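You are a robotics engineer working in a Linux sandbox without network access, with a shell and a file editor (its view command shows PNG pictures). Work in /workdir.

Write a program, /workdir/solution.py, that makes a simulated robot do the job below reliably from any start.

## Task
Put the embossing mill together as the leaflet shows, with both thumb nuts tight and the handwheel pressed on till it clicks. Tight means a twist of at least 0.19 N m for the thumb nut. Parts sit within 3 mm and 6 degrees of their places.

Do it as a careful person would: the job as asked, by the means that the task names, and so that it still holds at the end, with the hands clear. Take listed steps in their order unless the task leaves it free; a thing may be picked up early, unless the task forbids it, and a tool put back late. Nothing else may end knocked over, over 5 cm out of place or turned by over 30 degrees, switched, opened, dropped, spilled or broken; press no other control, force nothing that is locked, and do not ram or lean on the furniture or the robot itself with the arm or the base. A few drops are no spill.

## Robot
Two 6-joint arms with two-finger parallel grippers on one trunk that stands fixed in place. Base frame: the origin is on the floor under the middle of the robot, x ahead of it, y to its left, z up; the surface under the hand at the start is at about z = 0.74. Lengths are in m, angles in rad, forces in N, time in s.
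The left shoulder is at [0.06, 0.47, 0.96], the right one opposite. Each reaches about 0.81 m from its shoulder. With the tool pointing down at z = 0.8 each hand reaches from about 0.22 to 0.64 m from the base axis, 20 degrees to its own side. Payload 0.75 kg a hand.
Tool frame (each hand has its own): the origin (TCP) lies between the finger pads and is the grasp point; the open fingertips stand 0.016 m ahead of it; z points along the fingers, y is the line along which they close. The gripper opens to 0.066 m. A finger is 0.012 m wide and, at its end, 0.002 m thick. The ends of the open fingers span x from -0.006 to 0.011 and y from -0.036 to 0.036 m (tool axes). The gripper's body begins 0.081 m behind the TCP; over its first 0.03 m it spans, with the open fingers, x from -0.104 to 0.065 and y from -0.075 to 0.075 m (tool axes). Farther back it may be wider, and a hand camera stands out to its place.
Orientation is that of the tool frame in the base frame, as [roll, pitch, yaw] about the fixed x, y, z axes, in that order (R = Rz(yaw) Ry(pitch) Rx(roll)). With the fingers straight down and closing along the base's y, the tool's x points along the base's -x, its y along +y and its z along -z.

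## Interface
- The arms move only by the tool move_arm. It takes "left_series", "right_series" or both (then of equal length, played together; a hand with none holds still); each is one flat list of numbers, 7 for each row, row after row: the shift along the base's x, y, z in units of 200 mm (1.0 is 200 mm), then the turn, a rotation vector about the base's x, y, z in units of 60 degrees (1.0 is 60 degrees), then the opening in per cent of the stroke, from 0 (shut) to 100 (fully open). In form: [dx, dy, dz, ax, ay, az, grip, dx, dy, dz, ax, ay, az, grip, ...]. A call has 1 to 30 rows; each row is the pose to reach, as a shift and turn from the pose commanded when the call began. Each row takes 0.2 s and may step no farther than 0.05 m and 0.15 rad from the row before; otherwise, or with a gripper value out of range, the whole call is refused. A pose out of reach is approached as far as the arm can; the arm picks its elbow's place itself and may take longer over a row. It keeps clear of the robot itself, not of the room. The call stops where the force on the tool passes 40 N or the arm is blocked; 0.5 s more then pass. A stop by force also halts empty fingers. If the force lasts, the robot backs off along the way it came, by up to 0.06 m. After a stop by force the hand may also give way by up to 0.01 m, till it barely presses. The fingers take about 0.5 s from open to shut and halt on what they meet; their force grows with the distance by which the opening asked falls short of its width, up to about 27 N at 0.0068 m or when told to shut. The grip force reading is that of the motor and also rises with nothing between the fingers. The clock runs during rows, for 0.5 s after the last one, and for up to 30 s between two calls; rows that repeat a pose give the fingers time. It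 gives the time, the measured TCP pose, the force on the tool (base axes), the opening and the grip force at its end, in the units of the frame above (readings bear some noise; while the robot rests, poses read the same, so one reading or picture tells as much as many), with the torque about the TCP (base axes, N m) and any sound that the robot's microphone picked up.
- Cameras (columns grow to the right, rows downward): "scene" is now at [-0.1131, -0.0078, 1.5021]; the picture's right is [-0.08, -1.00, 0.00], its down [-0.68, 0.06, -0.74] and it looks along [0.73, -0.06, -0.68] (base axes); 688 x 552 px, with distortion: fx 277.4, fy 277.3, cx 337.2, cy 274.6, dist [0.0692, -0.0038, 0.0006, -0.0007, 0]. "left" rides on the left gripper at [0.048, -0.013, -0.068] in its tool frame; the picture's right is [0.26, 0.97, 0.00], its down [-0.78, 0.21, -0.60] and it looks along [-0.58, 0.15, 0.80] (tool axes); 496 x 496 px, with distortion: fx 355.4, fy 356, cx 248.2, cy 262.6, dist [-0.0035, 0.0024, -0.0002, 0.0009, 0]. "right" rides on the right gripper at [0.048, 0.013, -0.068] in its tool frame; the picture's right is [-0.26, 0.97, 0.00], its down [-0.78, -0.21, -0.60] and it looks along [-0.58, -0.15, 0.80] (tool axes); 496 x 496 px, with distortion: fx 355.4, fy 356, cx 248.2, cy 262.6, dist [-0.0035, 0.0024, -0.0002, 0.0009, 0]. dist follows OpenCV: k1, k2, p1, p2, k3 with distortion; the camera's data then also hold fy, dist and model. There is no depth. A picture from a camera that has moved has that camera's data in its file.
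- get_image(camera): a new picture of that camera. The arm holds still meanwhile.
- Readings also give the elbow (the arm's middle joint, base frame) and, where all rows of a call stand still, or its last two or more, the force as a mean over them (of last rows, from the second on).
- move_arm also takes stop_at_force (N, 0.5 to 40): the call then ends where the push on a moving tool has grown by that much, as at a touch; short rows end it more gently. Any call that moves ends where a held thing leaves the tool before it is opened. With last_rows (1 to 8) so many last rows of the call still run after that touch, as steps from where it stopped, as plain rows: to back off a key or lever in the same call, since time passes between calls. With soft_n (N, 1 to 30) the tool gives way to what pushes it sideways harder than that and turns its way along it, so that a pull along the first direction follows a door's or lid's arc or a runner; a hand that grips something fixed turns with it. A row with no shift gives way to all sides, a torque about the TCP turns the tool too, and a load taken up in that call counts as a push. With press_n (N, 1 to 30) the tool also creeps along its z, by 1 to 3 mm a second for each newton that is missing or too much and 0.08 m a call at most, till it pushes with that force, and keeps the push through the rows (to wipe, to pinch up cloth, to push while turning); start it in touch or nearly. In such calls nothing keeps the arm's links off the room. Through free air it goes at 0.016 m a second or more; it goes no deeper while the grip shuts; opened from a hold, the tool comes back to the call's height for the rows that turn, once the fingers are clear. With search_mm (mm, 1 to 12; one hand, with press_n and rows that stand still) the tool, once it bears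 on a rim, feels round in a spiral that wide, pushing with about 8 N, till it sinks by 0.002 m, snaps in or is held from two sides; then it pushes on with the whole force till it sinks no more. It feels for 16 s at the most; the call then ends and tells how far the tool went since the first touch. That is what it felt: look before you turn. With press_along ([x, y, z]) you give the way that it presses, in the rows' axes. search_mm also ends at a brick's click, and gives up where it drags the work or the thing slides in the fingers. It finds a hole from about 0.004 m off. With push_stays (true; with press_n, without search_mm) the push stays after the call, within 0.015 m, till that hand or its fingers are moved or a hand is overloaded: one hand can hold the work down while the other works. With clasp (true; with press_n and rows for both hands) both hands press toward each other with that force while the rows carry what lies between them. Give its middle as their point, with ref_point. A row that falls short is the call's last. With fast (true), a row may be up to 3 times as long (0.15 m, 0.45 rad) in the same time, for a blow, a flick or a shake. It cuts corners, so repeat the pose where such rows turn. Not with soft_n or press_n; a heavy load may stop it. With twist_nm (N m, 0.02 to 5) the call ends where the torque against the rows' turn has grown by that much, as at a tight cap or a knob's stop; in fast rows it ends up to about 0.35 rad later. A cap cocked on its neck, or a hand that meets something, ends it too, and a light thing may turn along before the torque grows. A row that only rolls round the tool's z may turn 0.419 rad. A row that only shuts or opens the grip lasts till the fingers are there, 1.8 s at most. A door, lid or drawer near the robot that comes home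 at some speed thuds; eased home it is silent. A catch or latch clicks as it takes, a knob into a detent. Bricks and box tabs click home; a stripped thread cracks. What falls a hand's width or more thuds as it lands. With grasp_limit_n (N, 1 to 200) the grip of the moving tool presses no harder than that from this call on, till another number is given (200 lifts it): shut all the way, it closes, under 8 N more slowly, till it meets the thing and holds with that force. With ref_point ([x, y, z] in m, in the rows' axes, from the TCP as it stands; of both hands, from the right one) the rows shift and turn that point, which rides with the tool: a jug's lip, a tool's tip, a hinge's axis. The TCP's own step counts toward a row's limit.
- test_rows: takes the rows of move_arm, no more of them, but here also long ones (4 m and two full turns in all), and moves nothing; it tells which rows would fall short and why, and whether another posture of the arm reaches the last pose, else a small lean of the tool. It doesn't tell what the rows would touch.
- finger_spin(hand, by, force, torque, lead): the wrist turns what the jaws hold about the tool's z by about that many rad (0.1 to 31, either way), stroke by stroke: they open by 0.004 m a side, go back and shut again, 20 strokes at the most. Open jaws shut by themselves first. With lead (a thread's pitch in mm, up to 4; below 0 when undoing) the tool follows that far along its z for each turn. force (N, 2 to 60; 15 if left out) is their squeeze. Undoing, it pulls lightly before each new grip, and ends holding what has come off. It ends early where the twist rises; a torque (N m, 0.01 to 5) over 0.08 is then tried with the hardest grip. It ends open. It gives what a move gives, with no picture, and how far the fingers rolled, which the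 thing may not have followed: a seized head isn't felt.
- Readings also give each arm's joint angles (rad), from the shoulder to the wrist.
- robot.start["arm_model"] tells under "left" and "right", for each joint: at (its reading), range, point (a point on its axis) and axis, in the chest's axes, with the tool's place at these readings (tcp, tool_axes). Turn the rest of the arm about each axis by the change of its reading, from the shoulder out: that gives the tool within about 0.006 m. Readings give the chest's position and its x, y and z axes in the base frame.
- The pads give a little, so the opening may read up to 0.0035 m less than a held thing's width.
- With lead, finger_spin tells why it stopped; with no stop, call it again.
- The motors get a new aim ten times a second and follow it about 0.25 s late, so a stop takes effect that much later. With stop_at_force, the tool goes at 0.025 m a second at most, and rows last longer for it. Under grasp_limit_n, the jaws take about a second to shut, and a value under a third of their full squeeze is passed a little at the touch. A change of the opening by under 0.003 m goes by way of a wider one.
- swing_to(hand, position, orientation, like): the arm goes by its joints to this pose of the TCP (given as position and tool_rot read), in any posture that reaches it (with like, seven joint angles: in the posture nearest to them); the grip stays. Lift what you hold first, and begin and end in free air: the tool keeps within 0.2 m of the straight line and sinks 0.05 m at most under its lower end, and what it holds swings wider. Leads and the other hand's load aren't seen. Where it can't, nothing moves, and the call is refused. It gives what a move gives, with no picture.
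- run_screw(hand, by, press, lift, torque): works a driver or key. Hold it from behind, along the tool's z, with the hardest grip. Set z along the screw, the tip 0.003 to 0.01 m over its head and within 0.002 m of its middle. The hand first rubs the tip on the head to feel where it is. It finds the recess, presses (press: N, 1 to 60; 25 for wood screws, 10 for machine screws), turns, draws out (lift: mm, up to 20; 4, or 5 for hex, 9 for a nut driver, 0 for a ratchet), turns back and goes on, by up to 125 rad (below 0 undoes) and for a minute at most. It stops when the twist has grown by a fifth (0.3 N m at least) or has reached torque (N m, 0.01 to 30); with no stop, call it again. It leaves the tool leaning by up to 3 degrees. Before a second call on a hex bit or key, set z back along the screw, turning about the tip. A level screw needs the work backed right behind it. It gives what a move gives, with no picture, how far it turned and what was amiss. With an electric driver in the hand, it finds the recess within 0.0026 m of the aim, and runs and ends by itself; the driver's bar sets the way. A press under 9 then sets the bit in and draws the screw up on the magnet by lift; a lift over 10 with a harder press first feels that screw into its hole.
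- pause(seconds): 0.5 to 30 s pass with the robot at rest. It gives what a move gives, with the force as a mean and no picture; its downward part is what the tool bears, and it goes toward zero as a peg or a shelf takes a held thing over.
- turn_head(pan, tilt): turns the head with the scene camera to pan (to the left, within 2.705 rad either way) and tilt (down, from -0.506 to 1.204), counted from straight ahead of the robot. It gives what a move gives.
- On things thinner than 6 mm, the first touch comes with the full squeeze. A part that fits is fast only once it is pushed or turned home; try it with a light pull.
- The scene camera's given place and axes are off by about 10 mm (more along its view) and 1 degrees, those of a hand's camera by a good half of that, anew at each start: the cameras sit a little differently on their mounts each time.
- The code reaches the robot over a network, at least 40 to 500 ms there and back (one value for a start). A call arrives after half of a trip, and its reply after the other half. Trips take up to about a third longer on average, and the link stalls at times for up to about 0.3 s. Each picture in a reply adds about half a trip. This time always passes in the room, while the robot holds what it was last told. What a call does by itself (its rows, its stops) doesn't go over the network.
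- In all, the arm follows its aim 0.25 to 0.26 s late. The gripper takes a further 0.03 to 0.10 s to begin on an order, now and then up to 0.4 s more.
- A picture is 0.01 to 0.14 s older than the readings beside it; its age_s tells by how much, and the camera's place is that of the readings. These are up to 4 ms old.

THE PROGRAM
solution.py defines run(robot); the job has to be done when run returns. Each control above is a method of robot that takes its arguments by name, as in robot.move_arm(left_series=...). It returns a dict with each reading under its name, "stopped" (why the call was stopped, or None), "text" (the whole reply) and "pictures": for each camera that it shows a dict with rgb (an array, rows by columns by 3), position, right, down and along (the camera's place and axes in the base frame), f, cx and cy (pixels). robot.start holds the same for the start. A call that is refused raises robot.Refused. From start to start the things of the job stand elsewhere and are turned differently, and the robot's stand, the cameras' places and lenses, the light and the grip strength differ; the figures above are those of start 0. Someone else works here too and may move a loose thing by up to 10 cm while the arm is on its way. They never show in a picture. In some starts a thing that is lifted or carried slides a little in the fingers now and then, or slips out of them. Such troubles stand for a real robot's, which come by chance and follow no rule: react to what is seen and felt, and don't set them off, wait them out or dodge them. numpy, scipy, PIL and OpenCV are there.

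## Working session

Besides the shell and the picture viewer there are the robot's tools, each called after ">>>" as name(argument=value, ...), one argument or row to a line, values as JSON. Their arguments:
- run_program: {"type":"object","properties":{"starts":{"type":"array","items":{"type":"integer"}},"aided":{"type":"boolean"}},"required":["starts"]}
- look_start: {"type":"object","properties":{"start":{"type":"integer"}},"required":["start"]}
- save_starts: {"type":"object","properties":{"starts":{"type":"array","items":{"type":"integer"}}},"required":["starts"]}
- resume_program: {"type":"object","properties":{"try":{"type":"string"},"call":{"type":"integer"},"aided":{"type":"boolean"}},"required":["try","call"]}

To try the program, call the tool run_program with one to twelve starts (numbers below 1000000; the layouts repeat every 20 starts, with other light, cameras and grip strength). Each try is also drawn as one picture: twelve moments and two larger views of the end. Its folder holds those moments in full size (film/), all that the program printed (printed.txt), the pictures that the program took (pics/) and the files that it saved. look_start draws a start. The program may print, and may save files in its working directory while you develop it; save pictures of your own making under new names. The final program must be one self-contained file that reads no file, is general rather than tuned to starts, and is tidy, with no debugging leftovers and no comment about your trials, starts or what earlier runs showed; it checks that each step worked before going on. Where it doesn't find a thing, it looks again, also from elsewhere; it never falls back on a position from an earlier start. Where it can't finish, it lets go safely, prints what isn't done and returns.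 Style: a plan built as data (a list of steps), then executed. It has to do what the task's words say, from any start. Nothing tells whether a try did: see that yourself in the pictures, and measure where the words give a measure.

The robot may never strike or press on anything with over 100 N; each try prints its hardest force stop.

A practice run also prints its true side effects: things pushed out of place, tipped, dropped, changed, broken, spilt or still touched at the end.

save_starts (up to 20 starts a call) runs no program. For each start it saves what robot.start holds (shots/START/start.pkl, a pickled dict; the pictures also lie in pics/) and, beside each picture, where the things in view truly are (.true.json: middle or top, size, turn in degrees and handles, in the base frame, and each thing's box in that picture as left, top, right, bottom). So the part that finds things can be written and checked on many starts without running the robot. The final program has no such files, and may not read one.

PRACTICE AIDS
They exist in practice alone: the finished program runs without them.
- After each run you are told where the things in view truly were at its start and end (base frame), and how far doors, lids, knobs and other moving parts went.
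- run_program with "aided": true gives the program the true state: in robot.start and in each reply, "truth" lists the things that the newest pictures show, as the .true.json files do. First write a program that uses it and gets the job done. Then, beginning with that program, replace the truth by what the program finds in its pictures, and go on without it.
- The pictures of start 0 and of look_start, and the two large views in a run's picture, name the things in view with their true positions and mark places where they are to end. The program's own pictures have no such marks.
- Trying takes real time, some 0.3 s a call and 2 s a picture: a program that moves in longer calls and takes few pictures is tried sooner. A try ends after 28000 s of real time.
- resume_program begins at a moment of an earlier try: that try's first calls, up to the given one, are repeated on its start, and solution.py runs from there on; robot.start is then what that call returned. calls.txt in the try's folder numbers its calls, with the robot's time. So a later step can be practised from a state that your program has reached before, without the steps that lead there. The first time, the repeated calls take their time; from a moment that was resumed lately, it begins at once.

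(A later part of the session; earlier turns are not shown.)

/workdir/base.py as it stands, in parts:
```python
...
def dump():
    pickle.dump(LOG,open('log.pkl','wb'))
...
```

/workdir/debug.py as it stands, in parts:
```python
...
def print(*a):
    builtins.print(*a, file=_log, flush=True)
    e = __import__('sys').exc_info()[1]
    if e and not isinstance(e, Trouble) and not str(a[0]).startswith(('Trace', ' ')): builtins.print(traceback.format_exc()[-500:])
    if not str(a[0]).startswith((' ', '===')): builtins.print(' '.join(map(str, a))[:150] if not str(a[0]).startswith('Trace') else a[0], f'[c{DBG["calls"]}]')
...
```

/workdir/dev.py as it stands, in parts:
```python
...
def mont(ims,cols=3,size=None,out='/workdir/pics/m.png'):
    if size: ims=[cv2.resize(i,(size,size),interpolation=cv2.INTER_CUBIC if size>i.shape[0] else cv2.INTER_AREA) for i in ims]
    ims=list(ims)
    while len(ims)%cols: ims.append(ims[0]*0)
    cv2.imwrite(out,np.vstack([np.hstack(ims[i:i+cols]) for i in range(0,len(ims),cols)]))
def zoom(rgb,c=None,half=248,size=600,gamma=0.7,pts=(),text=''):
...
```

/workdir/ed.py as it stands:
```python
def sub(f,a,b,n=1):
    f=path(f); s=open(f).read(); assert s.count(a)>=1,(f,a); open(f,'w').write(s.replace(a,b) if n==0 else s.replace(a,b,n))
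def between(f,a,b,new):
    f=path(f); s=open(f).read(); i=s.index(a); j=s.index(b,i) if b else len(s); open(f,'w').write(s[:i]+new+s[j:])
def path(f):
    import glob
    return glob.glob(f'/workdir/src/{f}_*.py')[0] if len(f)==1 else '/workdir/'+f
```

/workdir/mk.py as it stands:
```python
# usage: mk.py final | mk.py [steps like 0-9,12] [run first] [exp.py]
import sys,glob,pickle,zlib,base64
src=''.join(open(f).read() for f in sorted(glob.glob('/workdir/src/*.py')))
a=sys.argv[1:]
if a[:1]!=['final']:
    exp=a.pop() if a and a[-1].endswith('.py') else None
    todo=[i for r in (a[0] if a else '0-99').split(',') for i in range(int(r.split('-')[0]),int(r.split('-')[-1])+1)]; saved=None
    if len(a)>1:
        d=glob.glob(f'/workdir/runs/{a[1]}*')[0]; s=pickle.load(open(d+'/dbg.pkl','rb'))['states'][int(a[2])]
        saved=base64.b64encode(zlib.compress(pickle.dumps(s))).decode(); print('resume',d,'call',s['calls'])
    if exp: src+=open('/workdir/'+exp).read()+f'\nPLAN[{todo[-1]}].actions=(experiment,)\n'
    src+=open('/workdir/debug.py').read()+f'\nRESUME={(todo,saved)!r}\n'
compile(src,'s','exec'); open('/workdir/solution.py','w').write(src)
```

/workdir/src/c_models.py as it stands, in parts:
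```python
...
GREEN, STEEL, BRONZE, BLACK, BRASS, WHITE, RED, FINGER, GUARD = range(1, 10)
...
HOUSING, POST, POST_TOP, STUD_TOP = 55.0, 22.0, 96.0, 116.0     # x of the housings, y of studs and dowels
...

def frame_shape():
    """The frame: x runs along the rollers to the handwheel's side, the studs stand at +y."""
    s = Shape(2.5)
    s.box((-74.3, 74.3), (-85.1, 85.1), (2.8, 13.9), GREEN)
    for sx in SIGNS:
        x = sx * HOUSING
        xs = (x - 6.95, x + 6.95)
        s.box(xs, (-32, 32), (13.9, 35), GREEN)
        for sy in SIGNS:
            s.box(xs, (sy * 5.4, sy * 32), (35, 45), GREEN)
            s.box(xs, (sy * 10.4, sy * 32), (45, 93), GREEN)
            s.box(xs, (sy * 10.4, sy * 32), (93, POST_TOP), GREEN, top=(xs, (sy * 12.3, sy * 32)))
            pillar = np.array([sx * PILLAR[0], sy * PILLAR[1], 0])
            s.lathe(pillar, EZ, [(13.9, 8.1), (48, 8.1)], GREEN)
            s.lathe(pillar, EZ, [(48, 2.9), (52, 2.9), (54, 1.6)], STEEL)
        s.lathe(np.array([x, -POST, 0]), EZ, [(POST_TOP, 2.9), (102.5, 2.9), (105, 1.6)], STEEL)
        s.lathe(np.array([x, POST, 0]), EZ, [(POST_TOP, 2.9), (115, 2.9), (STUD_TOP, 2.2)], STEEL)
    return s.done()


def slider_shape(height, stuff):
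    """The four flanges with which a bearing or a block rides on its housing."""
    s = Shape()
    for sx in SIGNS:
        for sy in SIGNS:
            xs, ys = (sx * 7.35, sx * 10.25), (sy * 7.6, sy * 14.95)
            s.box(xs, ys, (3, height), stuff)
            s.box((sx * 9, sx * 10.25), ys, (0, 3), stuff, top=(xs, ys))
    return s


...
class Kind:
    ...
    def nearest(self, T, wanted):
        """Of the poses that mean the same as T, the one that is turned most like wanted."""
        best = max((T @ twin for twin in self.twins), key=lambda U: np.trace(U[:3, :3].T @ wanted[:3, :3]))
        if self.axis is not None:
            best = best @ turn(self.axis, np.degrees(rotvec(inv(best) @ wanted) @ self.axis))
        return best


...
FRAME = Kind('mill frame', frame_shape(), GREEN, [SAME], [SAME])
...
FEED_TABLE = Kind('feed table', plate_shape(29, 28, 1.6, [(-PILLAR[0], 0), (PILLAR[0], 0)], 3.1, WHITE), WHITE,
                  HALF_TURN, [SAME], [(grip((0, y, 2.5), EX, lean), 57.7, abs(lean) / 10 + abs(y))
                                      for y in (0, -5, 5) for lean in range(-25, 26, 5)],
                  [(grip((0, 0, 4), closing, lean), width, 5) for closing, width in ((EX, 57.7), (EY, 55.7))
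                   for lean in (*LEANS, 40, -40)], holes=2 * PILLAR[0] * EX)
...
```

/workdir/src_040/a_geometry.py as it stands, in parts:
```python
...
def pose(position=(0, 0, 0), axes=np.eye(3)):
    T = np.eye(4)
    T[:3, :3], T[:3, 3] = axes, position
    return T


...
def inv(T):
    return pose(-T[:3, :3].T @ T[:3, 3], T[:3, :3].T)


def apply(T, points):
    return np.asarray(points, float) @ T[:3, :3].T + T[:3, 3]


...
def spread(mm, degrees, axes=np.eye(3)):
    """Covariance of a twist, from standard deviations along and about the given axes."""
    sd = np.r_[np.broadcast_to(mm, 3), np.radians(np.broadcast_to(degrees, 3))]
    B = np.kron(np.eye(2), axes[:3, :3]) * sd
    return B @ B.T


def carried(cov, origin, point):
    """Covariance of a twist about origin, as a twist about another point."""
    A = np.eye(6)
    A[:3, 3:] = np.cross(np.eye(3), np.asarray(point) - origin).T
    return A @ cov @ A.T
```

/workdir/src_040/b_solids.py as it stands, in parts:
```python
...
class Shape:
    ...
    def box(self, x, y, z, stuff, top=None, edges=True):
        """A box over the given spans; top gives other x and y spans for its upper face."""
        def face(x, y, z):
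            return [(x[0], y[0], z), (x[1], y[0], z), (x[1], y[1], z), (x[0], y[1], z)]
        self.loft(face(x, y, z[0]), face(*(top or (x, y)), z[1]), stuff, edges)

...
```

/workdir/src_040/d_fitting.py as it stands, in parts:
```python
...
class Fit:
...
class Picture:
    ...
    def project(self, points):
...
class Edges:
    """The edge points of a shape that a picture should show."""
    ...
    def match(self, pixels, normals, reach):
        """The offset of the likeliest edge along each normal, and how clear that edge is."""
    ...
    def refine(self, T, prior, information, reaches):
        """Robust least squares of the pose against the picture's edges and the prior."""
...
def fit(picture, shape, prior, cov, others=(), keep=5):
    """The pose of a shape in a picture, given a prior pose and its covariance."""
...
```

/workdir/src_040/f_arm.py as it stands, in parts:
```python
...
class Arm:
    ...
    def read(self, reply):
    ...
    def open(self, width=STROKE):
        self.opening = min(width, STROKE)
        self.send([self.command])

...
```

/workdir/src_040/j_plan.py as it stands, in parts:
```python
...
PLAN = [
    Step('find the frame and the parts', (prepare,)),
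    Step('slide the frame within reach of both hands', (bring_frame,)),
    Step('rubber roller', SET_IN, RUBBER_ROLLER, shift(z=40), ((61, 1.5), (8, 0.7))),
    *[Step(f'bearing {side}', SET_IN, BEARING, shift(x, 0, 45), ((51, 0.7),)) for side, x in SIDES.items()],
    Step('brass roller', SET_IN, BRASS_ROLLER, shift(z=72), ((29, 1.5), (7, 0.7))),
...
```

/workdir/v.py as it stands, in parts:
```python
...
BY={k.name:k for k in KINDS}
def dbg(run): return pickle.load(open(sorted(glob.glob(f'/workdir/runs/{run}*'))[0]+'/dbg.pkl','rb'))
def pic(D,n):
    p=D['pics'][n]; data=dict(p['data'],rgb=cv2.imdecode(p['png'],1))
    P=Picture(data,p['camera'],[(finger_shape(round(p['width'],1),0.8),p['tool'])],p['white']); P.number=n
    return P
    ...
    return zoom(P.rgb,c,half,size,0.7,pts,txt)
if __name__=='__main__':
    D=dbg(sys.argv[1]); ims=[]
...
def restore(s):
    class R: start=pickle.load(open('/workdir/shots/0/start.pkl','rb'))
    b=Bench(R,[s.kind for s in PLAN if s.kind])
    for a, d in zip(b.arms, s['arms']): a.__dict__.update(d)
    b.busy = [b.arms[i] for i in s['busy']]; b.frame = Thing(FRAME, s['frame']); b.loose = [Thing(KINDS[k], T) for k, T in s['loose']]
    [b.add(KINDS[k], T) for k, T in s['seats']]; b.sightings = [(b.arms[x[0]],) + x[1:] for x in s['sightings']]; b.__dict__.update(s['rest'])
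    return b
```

View /workdir/pics/m.png

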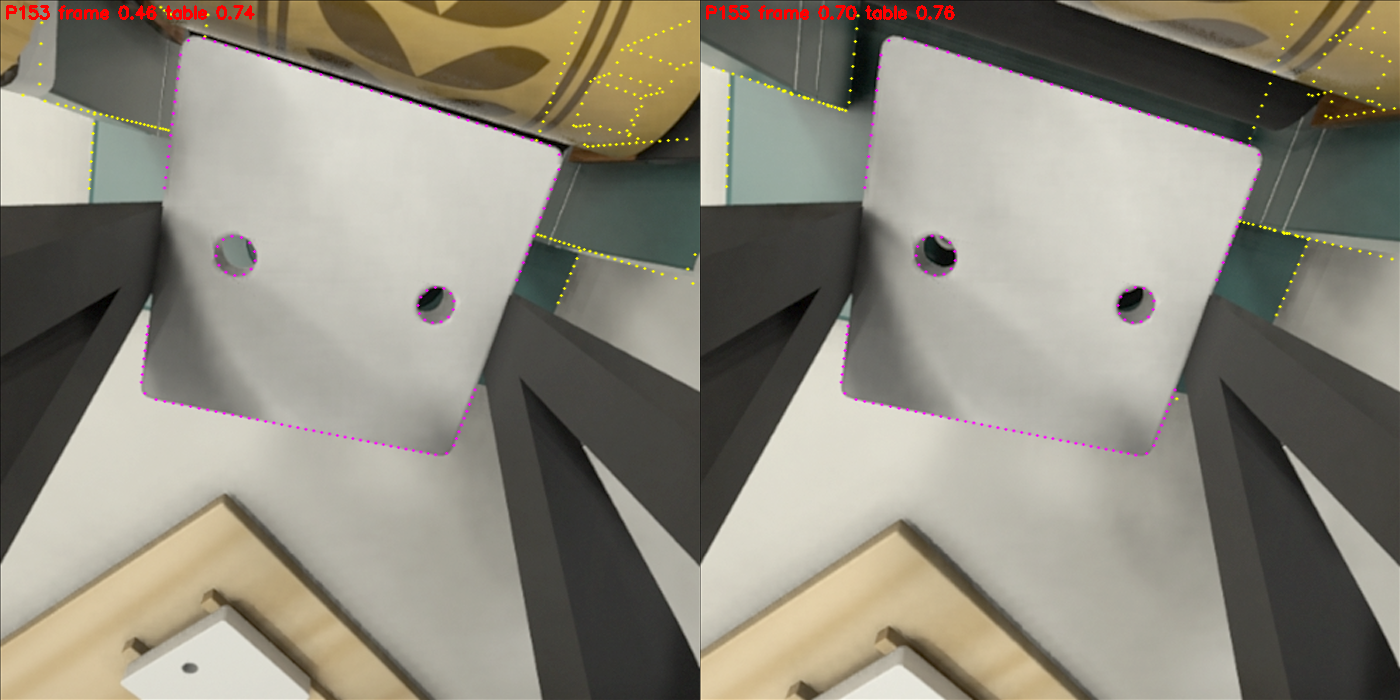

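```bash
cd /workdir; cat > t39.py <<'E'
from v import *
D=dbg(sys.argv[1]); ims=[]
for n in map(int,sys.argv[2:]):
    P=pic(D,n)
    f=max((f for f in D['fits'] if f['pic']==n and f['name']==FRAME.name),key=lambda f:f['score'])
    T=f['pose']; sy=np.sign(apply(inv(T),D['pics'][n]['tool'][:3,3])[1])
    print(n,'eye in frame',apply(inv(T),P.eye))
    for sx in (-1,1):
        pts=np.array([(sx*x,sy*32,13.9) for x in np.arange(48,62.1,1.4)]+[(sx*x,sy*32,z) for x in (48.05,61.95) for z in range(15,50,3)]+[(sx*74.3,sy*y,13.9) for y in range(20,80,3)])
        c=P.project(apply(T,(sx*57,sy*32,17)))
        ims.append(zoom(P.rgb,c,50,496,0.5,[(P.project(apply(T,pts)),(0,255,255))],f'P{n}'))
mont(ims,2 if len(ims)<=4 else 4)
E
python3 t39.py 040_start54 155 157; grep -n "def zoom" -A14 dev.py
```

```text
155 eye in frame [  8.21  33.61 148.93]
157 eye in frame [  6.86  34.7  149.57]
13:def zoom(rgb,c=None,half=248,size=600,gamma=0.7,pts=(),text=''):
14-    c=np.array([247.5,247.5] if c is None else c); k=size/(2*half)
15-    M=np.array([[k,0,size/2-k*c[0]],[0,k,size/2-k*c[1]]])
16-    im=cv2.warpAffine(np.ascontiguousarray(rgb[:,:,::-1]),M,(size,size),flags=cv2.INTER_CUBIC)
17-    im=(255*(im/255.)**gamma).astype(np.uint8)
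18-    for P,col in pts:
19-        for p in np.array(P).reshape(-1,2):
20-            q=M[:,:2]@p+M[:,2]
21-            if np.isfinite(q).all() and abs(q).max()<5000: cv2.circle(im,(int(q[0]*16),int(q[1]*16)),14,col,-1,cv2.LINE_AA,4)
22-    if text: cv2.putText(im,text,(5,18),0,0.55,(0,0,255),2)
23-    return im
```

View /workdir/pics/m.png

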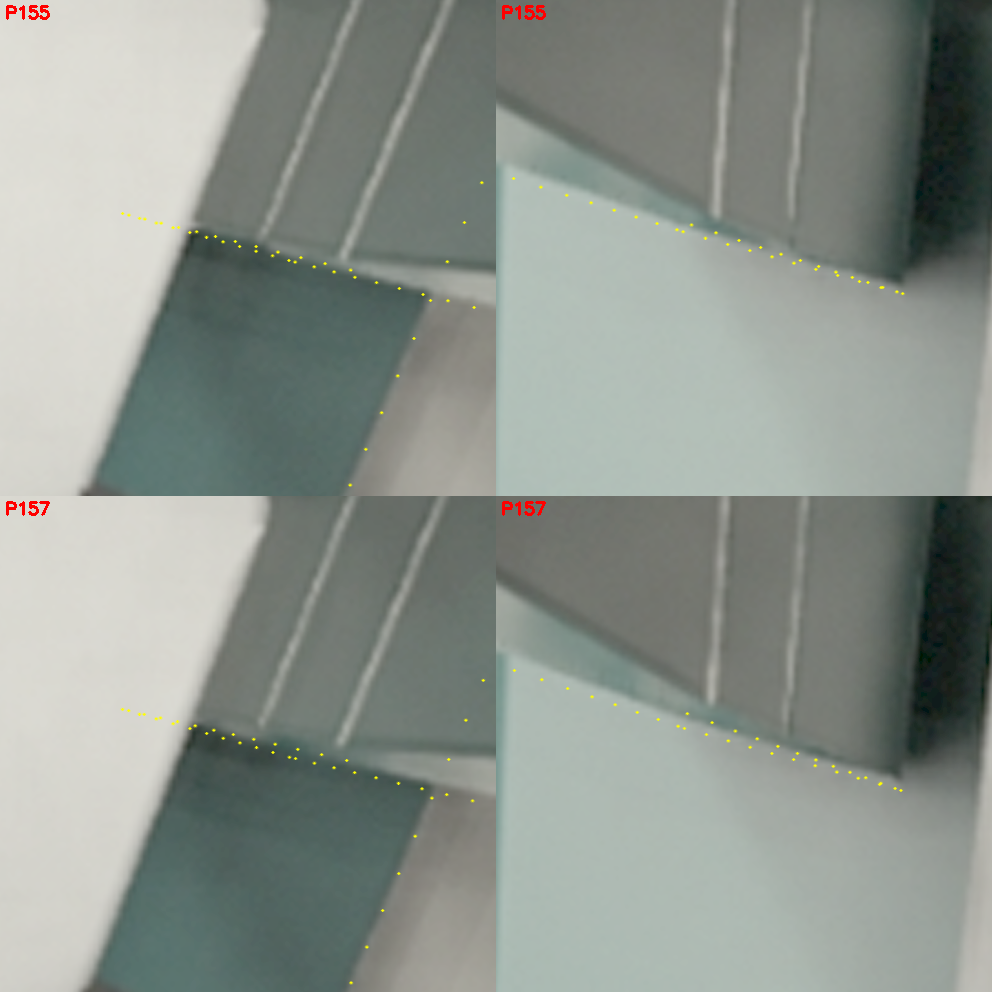

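```bash
cd /workdir; cat > t40.py <<'E'
from v import *
D=dbg(sys.argv[1])
for n in range(len(D['pics'])):
    fs=[f for f in D['fits'] if f['pic']==n and f['name']==FRAME.name]
    if fs:
        f=max(fs,key=lambda f:f['score']); print(n,apply(inv(f['pose']),D['pics'][n]['camera'][:3,3]).round(0),round(f['score'],2),end=' | ')
E
python3 t40.py 040_start54
```

```text
4 [  47. -179.  313.] 0.64 | 5 [  39. -168.  286.] 0.64 | 6 [151. -54. 291.] 0.65 | 7 [ -85. -133.  290.] 0.67 | 8 [-155.  -98.  267.] 0.59 | 9 [ -78. -149.  285.] 0.64 | 10 [-178.   -3.  280.] 0.65 | 18 [-24. -40. 218.] 0.61 | 19 [-39. -35. 171.] 0.56 | 20 [  64. -150.  352.] 0.6 | 21 [ 22.  88. 208.] 0.58 | 22 [ 23.  87. 161.] 0.62 | 23 [-139.   -5.  362.] 0.61 | 24 [-147.   10.  297.] 0.61 | 25 [-70. -87. 312.] 0.63 | 26 [  19. -174.  284.] 0.62 | 27 [129. -28. 307.] 0.61 | 31 [-38. -21. 204.] 0.67 | 32 [-38. -21. 182.] 0.56 | 33 [-38. -20. 128.] 0.55 | 34 [-39. -21. 128.] 0.53 | 35 [-38. -21. 118.] 0.51 | 36 [-35. -24. 134.] 0.53 | 37 [-33. -21. 131.] 0.55 | 38 [-32. -22. 130.] 0.53 | 39 [-33. -22. 117.] 0.49 | 40 [-30. -23. 162.] 0.59 | 44 [-71. -48. 225.] 0.56 | 45 [-68. -42. 211.] 0.55 | 46 [-68. -42. 154.] 0.54 | 47 [-67. -42. 198.] 0.57 | 51 [ 40. -45. 225.] 0.59 | 52 [ 43. -42. 212.] 0.57 | 53 [ 43. -42. 154.] 0.52 | 54 [ 44. -40. 199.] 0.56 | 58 [-35. -10. 201.] 0.59 | 59 [-38.  -8. 183.] 0.58 | 60 [-37.  -8. 160.] 0.54 | 61 [-39.  -8. 159.] 0.54 | 62 [-37.  -8. 161.] 0.55 | 63 [-38.  -9. 148.] 0.54 | 64 [-38.  -9. 196.] 0.6 | 68 [-69. -45. 225.] 0.56 | 69 [-67. -41. 209.] 0.54 | 70 [-67. -41. 181.] 0.54 | 71 [-67. -42. 214.] 0.57 | 75 [ 39. -41. 225.] 0.61 | 76 [ 43. -42. 208.] 0.55 | 77 [ 43. -43. 179.] 0.52 | 78 [ 43. -43. 215.] 0.58 | 82 [-69. -39. 224.] 0.54 | 83 [-128.   -0.  367.] 0.57 |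 86 [  10. -158.  351.] 0.6 | 93 [-70. -49. 221.] 0.52 | 94 [-124.   -1.  366.] 0.56 | 98 [-68. -42. 227.] 0.55 | 99 [-68. -40. 219.] 0.54 | 100 [-68. -39. 220.] 0.53 | 101 [-67. -39. 190.] 0.5 | 102 [-67. -37. 225.] 0.53 | 106 [ 43. -40. 223.] 0.58 | 107 [ 42. -39. 214.] 0.55 | 108 [ 43. -40. 219.] 0.57 | 109 [ 43. -39. 218.] 0.6 | 110 [ 44. -39. 192.] 0.5 | 111 [ 44. -38. 229.] 0.61 | 118 [-72. -32. 222.] 0.55 | 119 [-67. -33. 214.] 0.65 | 120 [-67. -33. 203.] 0.61 | 121 [-93.  29. 228.] 0.66 | 122 [-18.   7. 185.] 0.57 | 123 [-20.   6. 194.] 0.57 | 124 [-13.  10. 193.] 0.58 | 125 [-17.   7. 186.] 0.6 | 126 [-15.   7. 190.] 0.53 | 127 [-21.   7. 188.] 0.54 | 128 [-94.  24. 191.] 0.64 | 129 [-86.  46. 219.] 0.65 | 136 [ 38. -35. 221.] 0.62 | 137 [ 43. -32. 215.] 0.6 | 138 [ 44. -34. 217.] 0.6 | 139 [ 43. -32. 215.] 0.6 | 140 [ 43. -33. 203.] 0.59 | 141 [ 76.  71. 198.] 0.61 | 142 [ 73.  74. 197.] 0.58 | 143 [ 75.  73. 201.] 0.62 | 144 [ 76.  73. 199.] 0.63 | 145 [ 75.  72. 197.] 0.61 | 146 [ 76.  74. 199.] 0.63 | 147 [ 76.  74. 197.] 0.62 | 148 [ 54. -35. 201.] 0.6 | 149 [ 42. -29. 227.] 0.58 | 153 [ 11.  30. 172.] 0.46 | 154 [  9.  33. 149.] 0.71 | 155 [  8.  34. 149.] 0.7 | 156 [  7.  35. 153.] 0.58 | 157 [  7.  35. 150.] 0.6 | 158 [  7.  36. 152.] 0.53 | 159 [  7.  34. 149.] 0.67 | 160 [  4.  36. 151.] 0.52 | 161 [  7.  33. 149.] 0.7 | 162 [  7.  34. 152.] 0.68 | 163 [  12. -157.  356.] 0.6 | 164 [  7.  36. 165.] 0.49 | 165 [  7.  33. 149.] 0.7 | 166 [  6.  32. 150.] 0.7 | 167 [  7.  34. 150.] 0.72 | 168 [  7.  32. 138.] 0.72 | 169 [  7.  32. 153.] 0.65 | 172 [  11. -159.  349.] 0.6 | 191 [ -9. -21. 164.] 0.49 | 192 [ -8. -19. 147.] 0.5 | 193 [ -9. -21. 148.] 0.52 | 194 [ -7. -20. 134.] 0.4 | 195 [-10. -18. 148.] 0.52 | 200 [179.  -1. 151.] 0.64 | 201 [167.   1. 144.]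 0.73 | 202 [176.   0. 147.] 0.61 | 
```

```bash
cd /workdir; python3 v.py 040_start54 201n 19n 22n 33n
```

```text
(no output)
```

View /workdir/pics/m.png

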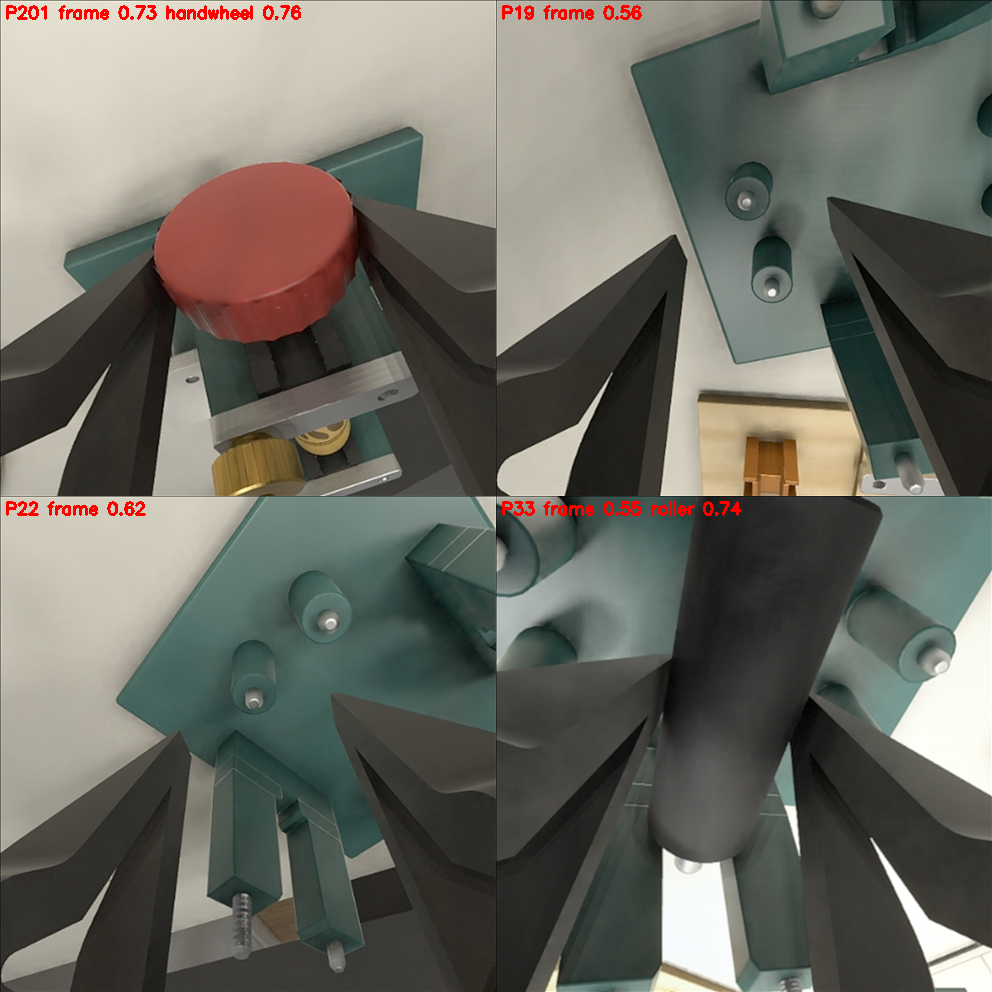

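```bash
cd /workdir; cat dev.py | head -12; cat > t41.py <<'E'
from v import *
import re
out=[]
for d in sorted(glob.glob('runs/03[67]*')+glob.glob('runs/040*')):
    L=open(d+'/log.txt').read().split('\n'); step=None; D=None; last=None; pics={}
    for l in L:
        if m:=re.match(r'=== step (\d+)',l): step=int(m[1])
        if m:=re.match(r'  P(\d+) ',l): last=int(m[1])
        if step in (12,13) and (m:=re.match(r'   => along (\S+) ',l)): pics.setdefault(step,[]).append((last,float(m[1])))
    if not pics: continue
    D=pickle.load(open(d+'/dbg.pkl','rb'))
    for step,ps in pics.items():
        if ps[-1][1]>3: continue
        rec=dict(run=d[5:],step=step,state=D['states'][step],pics=[])
        for n,al in ps[-6:]:
            rec['pics'].append((n,al,D['pics'][n],[f for f in D['fits'] if f['pic']==n]))
        out.append(rec)
pickle.dump(out,open('ft.pkl','wb')); print(len(out))
E
python3 t41.py; cat > t42.py <<'E'
from v import *
R=pickle.load(open('ft.pkl','rb'))
for r in R:
    b=restore(r['state']); n,al,p,fits=r['pics'][-1]; P=pic(dict(pics={n:p}),n)
    fr=max((f for f in fits if f['name']==FRAME.name),key=lambda f:f['score']); pl=[f for f in fits if f['name']=='feed table'][-1]
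    seat=PLAN[r['step']].seat; plate=FEED_TABLE.nearest(pl['pose'],fr['pose']@seat)
    true=fr['pose'].copy(); true[:3,3]+=(plate-fr['pose']@seat)[:3,3]@true[:3,:3]*[1,1,0]@true[:3,:3].T
    oth=[(FEED_TABLE.shape,plate)]; res=[]
    for T in (fr['pose'],true):
        inf=np.linalg.inv(carried(spread(2,.5),p['tool'][:3,3],T[:3,3])); f=Fit(T,0,0,0)
        for reaches in ((1.3,1,1),(1,1)): f=Edges(P,b.built.shape,f.pose,oth).refine(f.pose,T,inf,reaches)
        res.append(f'{f.score:.2f} e{f.evidence:3.0f} off {(inv(f.pose@seat)@plate)[:3,3].round(1)}')
    print(r['run'],r['step'],n,'eye',apply(inv(true),P.eye).round(0),*res)
E
python3 t42.py
```

```text
import pickle,json,glob,sys,time
def load_src(*names):
    for f in sorted(glob.glob('/workdir/src/*.py')):
        if not names or f.split('/')[-1][0] in names: exec(compile(open(f).read(),f,'exec'),globals())
load_src()
np.set_printoptions(precision=2,suppress=True,linewidth=170)
def logs(run): return pickle.load(open(glob.glob(f'/workdir/runs/{run}*')[0]+'/log.pkl','rb'))
def mont(ims,cols=3,size=None,out='/workdir/pics/m.png'):
    if size: ims=[cv2.resize(i,(size,size),interpolation=cv2.INTER_CUBIC if size>i.shape[0] else cv2.INTER_AREA) for i in ims]
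    ims=list(ims)
    while len(ims)%cols: ims.append(ims[0]*0)
    cv2.imwrite(out,np.vstack([np.hstack(ims[i:i+cols]) for i in range(0,len(ims),cols)]))
42
036_start15 12 135 eye [ 16.  28. 152.] 0.51 e 14 off [-0.  -0.4  0.5] 0.49 e 13 off [-0.1 -0.2  0.5]
036_start15 13 142 eye [-15. -19. 152.] 0.46 e 12 off [-0.2  0.9  0.2] 0.41 e  9 off [-0.2 -0.2  0.2]
036_start16 12 137 eye [ 11.  29. 132.] 0.56 e 15 off [-0.2 -1.8  0.5] 0.47 e 11 off [-0.1  0.   0.5]
036_start16 13 147 eye [-13. -22. 132.] 0.54 e 15 off [-0.2  1.8  0.3] 0.39 e  7 off [-0.2 -0.   0.3]
036_start17 12 163 eye [  9.  30. 150.] 0.57 e 19 off [ 0.3 -0.5  0.2] 0.54 e 18 off [ 0.2 -0.1  0.1]
036_start17 13 172 eye [ -9. -21. 150.] 0.49 e 14 off [-0.5  1.2  0.4] 0.43 e 10 off [-0.4  0.2  0.4]
036_start18 12 146 eye [ 17.  35. 149.] 0.62 e 24 off [ 0.3 -2.2  0.4] 0.34 e  6 off [ 0.2 -0.4  0.5]
036_start18 13 154 eye [-19. -26. 147.] 0.46 e 11 off [-0.6  1.9  0.2] 0.44 e 10 off [-0.5  0.1  0.2]
036_start19 12 136 eye [ 12.  29. 144.] 0.51 e 14 off [ 0.  -0.4  0.5] 0.51 e 14 off [ 0.  -0.4  0.5]
036_start19 13 147 eye [-13. -23. 140.] 0.49 e 13 off [-0.1  1.9  0.3] 0.40 e  8 off [-0.1  0.   0.3]
036_start20 12 137 eye [ 13.  33. 144.] 0.60 e 19 off [ 0.1 -2.   0.5] 0.39 e  9 off [ 0.1 -0.2  0.4]
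036_start20 13 144 eye [-13. -23. 143.] 0.49 e 12 off [0.  1.6 0.2] 0.42 e  9 off [ 0.  -0.2  0.2]
036_start21 12 123 eye [  7.  14. 134.] 0.44 e  8 off [-0.5 -1.6  0.3] 0.29 e  2 off [-0.4  0.   0.3]
036_start21 13 132 eye [-10. -15. 134.] 0.52 e 12 off [-0.2  1.8  0. ] 0.31 e  3 off [-0.1  0.1  0. ]
037_start22 12 146 eye [ 15.  25. 143.] 0.51 e 14 off [-0.  -0.7  0.4] 0.48 e 13 off [ 0.  -0.2  0.4]
037_start22 13 154 eye [-17. -14. 140.] 0.52 e 13 off [-0.3  1.7  0.4] 0.42 e  9 off [-0.2 -0.1  0.4]
037_start24 12 153 eye [  7.  27. 150.] 0.53 e 17 off [ 0.1 -0.6  0.3] 0.49 e 15 off [ 0.  -0.1  0.3]
037_start24 13 160 eye [ -8. -18. 148.] 0.51 e 14 off [ 0.3  1.8 -0.2] 0.45 e 11 off [ 0.3 -0.1 -0.2]
037_start25 12 128 eye [ 18.  26. 148.] 0.54 e 16 off [ 0.1 -0.5  0.4] 0.54 e 16 off [ 0.  -0.3  0.4]
037_start25 13 136 eye [-18. -20. 145.] 0.53 e 15 off [0.3 2.  0.3] 0.46 e 12 off [0.3 0.1 0.3]
037_start26 12 132 eye [ 12.  34. 142.] 0.67 e 23 off [ 0.1 -2.   0.4] 0.35 e  6 off [ 0.  -0.2  0.5]
037_start26 13 140 eye [-12. -24. 141.] 0.48 e 12 off [-0.2  1.9  0.2] 0.42 e  9 off [-0.2  0.3  0.3]
037_start27 12 163 eye [-16. 121. 128.] 0.69 e 52 off [ 0.4 -0.9  0.4] 0.64 e 45 off [0.2 0.1 0.4]
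037_start27 13 171 eye [-18. -21. 154.] 0.49 e 14 off [-0.1  0.7  0.1] 0.46 e 12 off [-0.   0.3  0.1]
037_start28 12 150 eye [ 14.  31. 134.] 0.62 e 20 off [ 0.1 -1.7  0.4] 0.49 e 13 off [ 0.1 -0.1  0.4]
037_start28 13 158 eye [-14. -22. 130.] 0.60 e 17 off [-0.1  1.9  0.4] 0.47 e 11 off [-0.1  0.5  0.4]
037_start34 12 134 eye [ 12.  29. 132.] 0.56 e 15 off [ 0.1 -2.1  0.4] 0.47 e 11 off [ 0.1 -0.2  0.4]
037_start34 13 142 eye [-13. -28. 137.] 0.49 e 12 off [-0.3  0.7  0.8] 0.44 e 10 off [-0.3  0.4  0.8]
040_start29 12 135 eye [  8.  32. 153.] 0.53 e 18 off [ 0.4 -0.5  0.2] 0.53 e 18 off [ 0.4 -0.3  0.2]
040_start29 13 143 eye [ -9. -25. 148.] 0.50 e 14 off [-0.1  0.3  0.2] 0.50 e 14 off [-0.   0.3  0.2]
040_start30 12 133 eye [ 17.  29. 139.] 0.53 e 14 off [-0.  -2.   0.5] 0.47 e 12 off [-0.   0.   0.4]
040_start30 13 142 eye [-17. -22. 138.] 0.55 e 16 off [-0.3  1.8  0.3] 0.47 e 11 off [-0.2  0.1  0.3]
040_start31 12 136 eye [ 17.  24. 151.] 0.49 e 13 off [-0.2 -0.4  0.5] 0.48 e 13 off [-0.2 -0.3  0.5]
040_start31 13 145 eye [-18. -14. 147.] 0.48 e 12 off [-0.4  1.8  0.5] 0.37 e  6 off [-0.4  0.   0.5]
040_start32 12 124 eye [  5.  25. 146.] 0.54 e 17 off [ 0.4 -1.9  0.2] 0.51 e 15 off [0.3 0.  0.2]
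040_start32 13 134 eye [ -5. -16. 144.] 0.51 e 15 off [-0.6  1.2  0.2] 0.43 e 10 off [-0.5 -0.1  0.3]
040_start41 12 124 eye [ 13.  22. 148.] 0.51 e 15 off [ 0.  -0.2  0.3] 0.50 e 14 off [-0.  -0.1  0.3]
040_start41 13 132 eye [-14. -22. 149.] 0.47 e 12 off [-0.3  1.4 -0.1] 0.44 e 11 off [-0.2  0.2 -0.1]
040_start43 12 135 eye [ 10.  28. 143.] 0.56 e 17 off [ 0.2 -0.7  0.4] 0.53 e 16 off [ 0.3 -0.3  0.4]
040_start43 13 143 eye [-12. -12. 135.] 0.57 e 16 off [-0.1  1.8  0.2] 0.43 e  9 off [-0.1  0.2  0.2]
040_start54 12 168 eye [  7.  34. 138.] 0.73 e 31 off [-0.1 -2.   0.4] 0.39 e  8 off [-0.1 -0.2  0.4]
040_start54 13 194 eye [ -8. -22. 134.] 0.44 e  8 off [ 0.8  2.1 -1.3] 0.26 e  1 off [ 0.4  0.3 -0.8]
```

```bash
cd /workdir; cat > t43.py <<'E'
from v import *
R=pickle.load(open('ft.pkl','rb')); ims=[]
for r in R:
    if (r['run'],r['step']) not in [('040_start43',13),('040_start31',12),('036_start21',13),('037_start26',12)]: continue
    b=restore(r['state']); n,al,p,fits=r['pics'][-1]; P=pic(dict(pics={n:p}),n)
    fr=max((f for f in fits if f['name']==FRAME.name),key=lambda f:f['score']); pl=[f for f in fits if f['name']=='feed table'][-1]
    seat=PLAN[r['step']].seat; plate=FEED_TABLE.nearest(pl['pose'],fr['pose']@seat)
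    T=fr['pose'].copy(); T[:3,3]+=(plate-fr['pose']@seat)[:3,3]@T[:3,:3]*[1,1,0]@T[:3,:3].T
    sy=np.sign(seat[1,3])
    e=Edges(P,b.built.shape,T,[(FEED_TABLE.shape,plate)])
    for sx in (-1,1):
        c=P.project(apply(T,(sx*52,sy*32,30)))
        ims.append(zoom(P.rgb,c,70,400,0.5,[(P.project(apply(T,e.points)),(0,255,255))],f'{r["run"]} {r["step"]}'))
mont(ims,4)
E
python3 t43.py
```

```text
(no output)
```

View /workdir/pics/m.png

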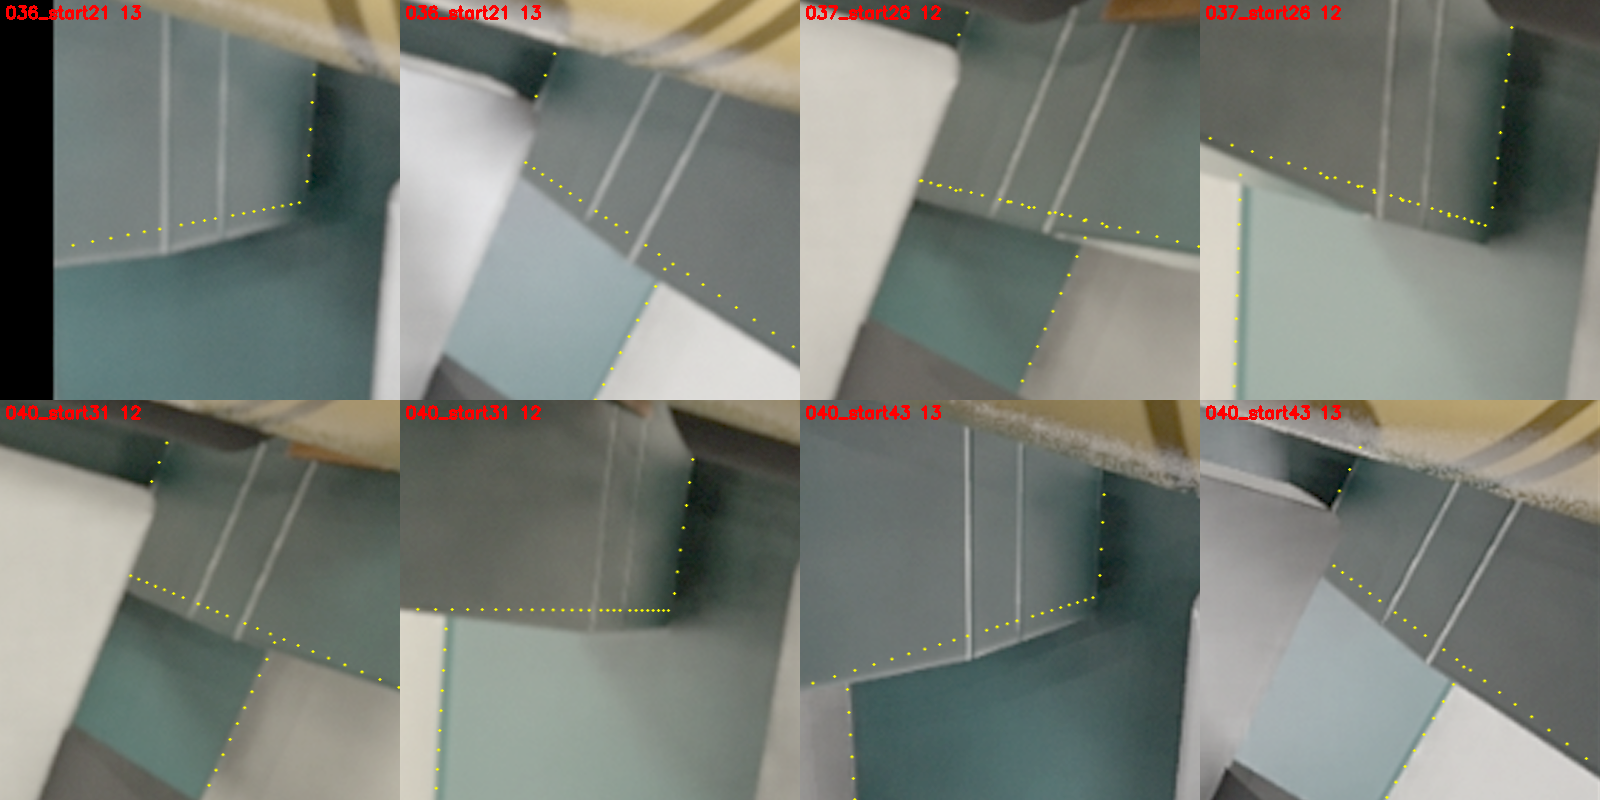

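```bash
cd /workdir; cat > t44.py <<'E'
from v import *
import inspect
src=open('src/c_models.py').read(); src=src[src.index('def frame_shape'):src.index('def slider_shape')]
def model(low,top):
    s=src.replace('(-32, 32)',f'(-{low}, {low})').replace('(sy * 5.4, sy * 32)',f'(sy * 5.4, sy * {low})')
    mid=low+(top-low)*48/51
    s=s.replace('s.box(xs, (sy * 10.4, sy * 32), (45, 93), GREEN)',f's.box(xs, (sy * 10.4, sy * {low}), (45, 93), GREEN, top=(xs, (sy*10.4, sy*{mid})))')
    s=s.replace('(sy * 10.4, sy * 32), (93',f'(sy * 10.4, sy * {mid}), (93').replace('sy * 12.3, sy * 32',f'sy * 12.3, sy * {top}')
    g=dict(globals()); exec(s,g); return g['frame_shape']()
if __name__=='__main__':
  data=[]
  for run in ('040_start54','040_start30','040_start31','037_start24'):
    D=dbg(run); first=D['states'][3]['calls']
    for n,p in enumerate(D['pics']):
        fs=[f for f in D['fits'] if f['pic']==n and f['name']==FRAME.name]
        if fs and p['call']<first:
            f=max(fs,key=lambda f:f['score'])
            if f['score']>.5 and np.linalg.norm(apply(inv(f['pose']),p['camera'][:3,3]))<330: data.append((pic(D,n),f))
  print(len(data))
  for low,top in [(32,32),(34,32),(34,31),(34,30.5),(34,30),(34,29.5),(34,29),(33.5,30),(34.5,30),(34,28)]:
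    S=model(low,top); ev=[]
    for P,f in data:
        T=f['pose']; inf=np.linalg.inv(spread(2,1)); F=Fit(T,0,0,0); oth=[(BY[k].shape,U) for k,U in f['others'] if k in BY]
        for reaches in ((2,1.5,1.2),(1,1)): F=Edges(P,S,F.pose,oth).refine(F.pose,T,inf,reaches)
        ev.append((F.score,F.evidence))
    print(low,top,np.mean(ev,0).round(3).tolist())
E
time python3 t44.py
```

```text
49
32 32 [0.577, 107.742]
34 32 [0.599, 114.609]
34 31 [0.618, 121.939]
34 30.5 [0.611, 119.921]
34 30 [0.602, 116.735]
34 29.5 [0.596, 114.062]
34 29 [0.591, 111.433]
33.5 30 [0.595, 114.754]
34.5 30 [0.592, 113.149]
34 28 [0.584, 108.61]
real	0m31.351s
user	0m30.580s
sys	0m0.716s
```

```bash
cd /workdir; sed -i 's/for low,top in \[.*\]:/for low,top in [(33.7,31),(33.85,31),(34,31),(34.15,31),(34.3,31),(33.9,30.75),(33.9,30.9),(33.9,31.15),(33.9,31.3),(33.9,31.5)]:/' t44.py; python3 t44.py
```

```text
49
33.7 31 [0.618, 122.422]
33.85 31 [0.619, 122.658]
34 31 [0.618, 121.939]
34.15 31 [0.615, 120.747]
34.3 31 [0.61, 119.11]
33.9 30.75 [0.616, 121.865]
33.9 30.9 [0.618, 122.381]
33.9 31.15 [0.618, 122.12]
33.9 31.3 [0.616, 121.309]
33.9 31.5 [0.612, 119.651]
```

```bash
cd /workdir; cp -r src src_041; cat > t45.py <<'E'
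from v import *
import re
out=[]
for d in sorted(glob.glob('runs/037*')+glob.glob('runs/040*')):
    L=open(d+'/log.txt').read().split('\n'); step=None; last=None; pics={}
    for l in L:
        if m:=re.match(r'=== step (\d+)',l): step=int(m[1])
        if m:=re.match(r'  P(\d+) ',l): last=int(m[1])
        if (m:=re.match(r'   => along (\S+) ',l)): pics.setdefault(step,[]).append((last,float(m[1])))
    D=pickle.load(open(d+'/dbg.pkl','rb'))
    for step,ps in pics.items():
        if ps[-1][1]>3 and step not in (10,11): continue
        n,al=ps[-1]
        out.append(dict(run=d[5:],step=step,state=D['states'][step],pics=[(n,al,D['pics'][n],[f for f in D['fits'] if f['pic']==n])]))
pickle.dump(out,open('seat.pkl','wb')); print(len(out))
E
python3 t45.py; cat > t46.py <<'E'
from v import *
R=pickle.load(open('seat.pkl','rb')); res={}
for r in R:
    b=restore(r['state']); n,al,p,fits=r['pics'][-1]; P=pic(dict(pics={n:p}),n); st=PLAN[r['step']]; K=st.kind
    frs=[f for f in fits if f['name']==FRAME.name]; fr=max(frs,key=lambda f:f['score']); pl=[f for f in fits if f['name']==K.name]
    if not pl: continue
    pl=max(pl,key=lambda f:f['score'])
    part=K.nearest(pl['pose'],fr['pose']@st.seat)
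    f=fit(P,b.built.shape,frs[0]['prior'],frs[0]['cov'],[(K.shape,part)])
    res.setdefault(r['step'],[]).append(np.r_[fr['score'],(inv(fr['pose']@st.seat)@part)[:3,3],f.score,(inv(f.pose@st.seat)@part)[:3,3]])
for k,v in sorted(res.items()):
    v=np.array(v); print(k,len(v),'old',np.median(v[:,:4],0),v[:,1:4].std(0),'new',np.median(v[:,4:],0),v[:,5:].std(0))
E
python3 - <<'E'
from ed import *
sub('c',"s.box(xs, (-32, 32), (13.9, 35), GREEN)","s.box(xs, (-33.85, 33.85), (13.9, 35), GREEN)")
sub('c',"(sy * 5.4, sy * 32)","(sy * 5.4, sy * 33.85)")
sub('c',"s.box(xs, (sy * 10.4, sy * 32), (45, 93), GREEN)","s.box(xs, (sy * 10.4, sy * 33.85), (45, 93), GREEN, top=(xs, (sy * 10.4, sy * 31.15)))")
sub('c',"s.box(xs, (sy * 10.4, sy * 32), (93, POST_TOP), GREEN, top=(xs, (sy * 12.3, sy * 32)))","s.box(xs, (sy * 10.4, sy * 31.15), (93, POST_TOP), GREEN, top=(xs, (sy * 12.3, sy * 31)))")
E
python3 t46.py
```

```text
184
2 16 old [0.5  0.07 0.23 0.25] [0.38 0.36 0.58] new [0.55 0.11 0.28 0.25] [0.35 0.32 0.59]
3 16 old [ 0.5  -0.36  0.34  0.35] [0.13 0.37 0.33] new [ 0.55 -0.38  0.32  0.2 ] [0.13 0.27 0.3 ]
4 16 old [ 0.51 -0.05  0.35  0.28] [0.22 0.29 0.22] new [ 0.55 -0.01  0.27  0.3 ] [0.21 0.26 0.22]
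5 16 old [ 0.55 -0.04  0.12  0.98] [0.28 0.33 0.59] new [ 0.58 -0.01  0.18  0.98] [0.26 0.33 0.54]
6 16 old [ 0.53 -0.26  0.54  0.42] [0.1  0.37 0.45] new [ 0.58 -0.26  0.36  0.2 ] [0.08 0.31 0.33]
7 16 old [ 0.53 -0.23  0.51  0.31] [0.25 0.59 0.48] new [ 0.58 -0.22  0.38  0.26] [0.25 0.57 0.42]
8 15 old [ 0.45 -0.27  0.64  0.8 ] [0.35 1.04 1.06] new [ 0.48 -0.32  0.43  0.42] [0.47 0.51 0.76]
9 15 old [ 0.46 -0.01  0.35  0.18] [0.51 0.83 0.81] new [ 0.49 -0.03  0.74  0.22] [0.52 0.65 0.97]
10 15 old [ 0.58 -0.05 -0.4   6.96] [0.37 0.27 0.55] new [ 0.62 -0.02 -0.18  6.84] [0.37 0.28 0.52]
11 15 old [ 0.53 -0.06 -0.44  6.04] [0.26 0.55 0.99] new [ 0.53 -0.12 -0.37  6.04] [0.22 0.4  0.99]
12 14 old [ 0.55  0.06 -0.82  0.35] [0.18 0.72 0.1 ] new [ 0.73  0.08 -0.18  0.34] [0.17 0.22 0.11]
13 14 old [ 0.5  -0.16  1.76  0.2 ] [0.36 0.5  0.47] new [ 0.7  -0.08  0.15  0.26] [0.23 0.07 0.23]
```

```bash
cd /workdir; python3 mk.py final; awk 'length>120{print FILENAME": "FNR": "length}' src/*.py; python3 -m pyflakes solution.py 2>&1 | head; python3 - <<'E'
import ast,re,collections
s=open('solution.py').read(); t=ast.parse(s)
words=collections.Counter(re.findall(r'[A-Za-z_]\w*',s))
for n in ast.walk(t):
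    if isinstance(n,(ast.FunctionDef,ast.ClassDef)) and words[n.name]<2: print('def',n.name)
    if isinstance(n,ast.Name) and isinstance(n.ctx,ast.Store) and words[n.id]<2: print('name',n.id,n.lineno)
    if isinstance(n,ast.Attribute) and isinstance(n.ctx,ast.Store) and len(re.findall(r'\.'+n.attr+r'\b',s))<2: print('attr',n.attr,n.lineno)
    if isinstance(n,ast.FunctionDef):
        src=ast.get_source_segment(s,n); w=collections.Counter(re.findall(r'[A-Za-z_]\w*',src))
        for a in n.args.args:
            if w[a.arg]<2 and a.arg not in('self','step','bench'): print('arg',n.name,a.arg)
        for m in ast.walk(n):
            if isinstance(m,ast.Name) and isinstance(m.ctx,ast.Store) and w[m.id]<2 and m.id!='_': print('local',n.name,m.id)
E
grep -n "\.index\b" solution.py
```

```text
src/e_finding.py: 117: 121
src/h_job.py: 253: 121
python3.13: No module named pyflakes
def run
def __post_init__
arg see_part arm
attr sides 579
576:        self.index = keep[weight > 0]
577:        self.points, self.tangents = points[self.index], tangents[self.index]
1338:                a, (sx, sy, yaw) = 6 * self.arms.index(arm), x[12:].reshape(-1, 3)[stand]
```

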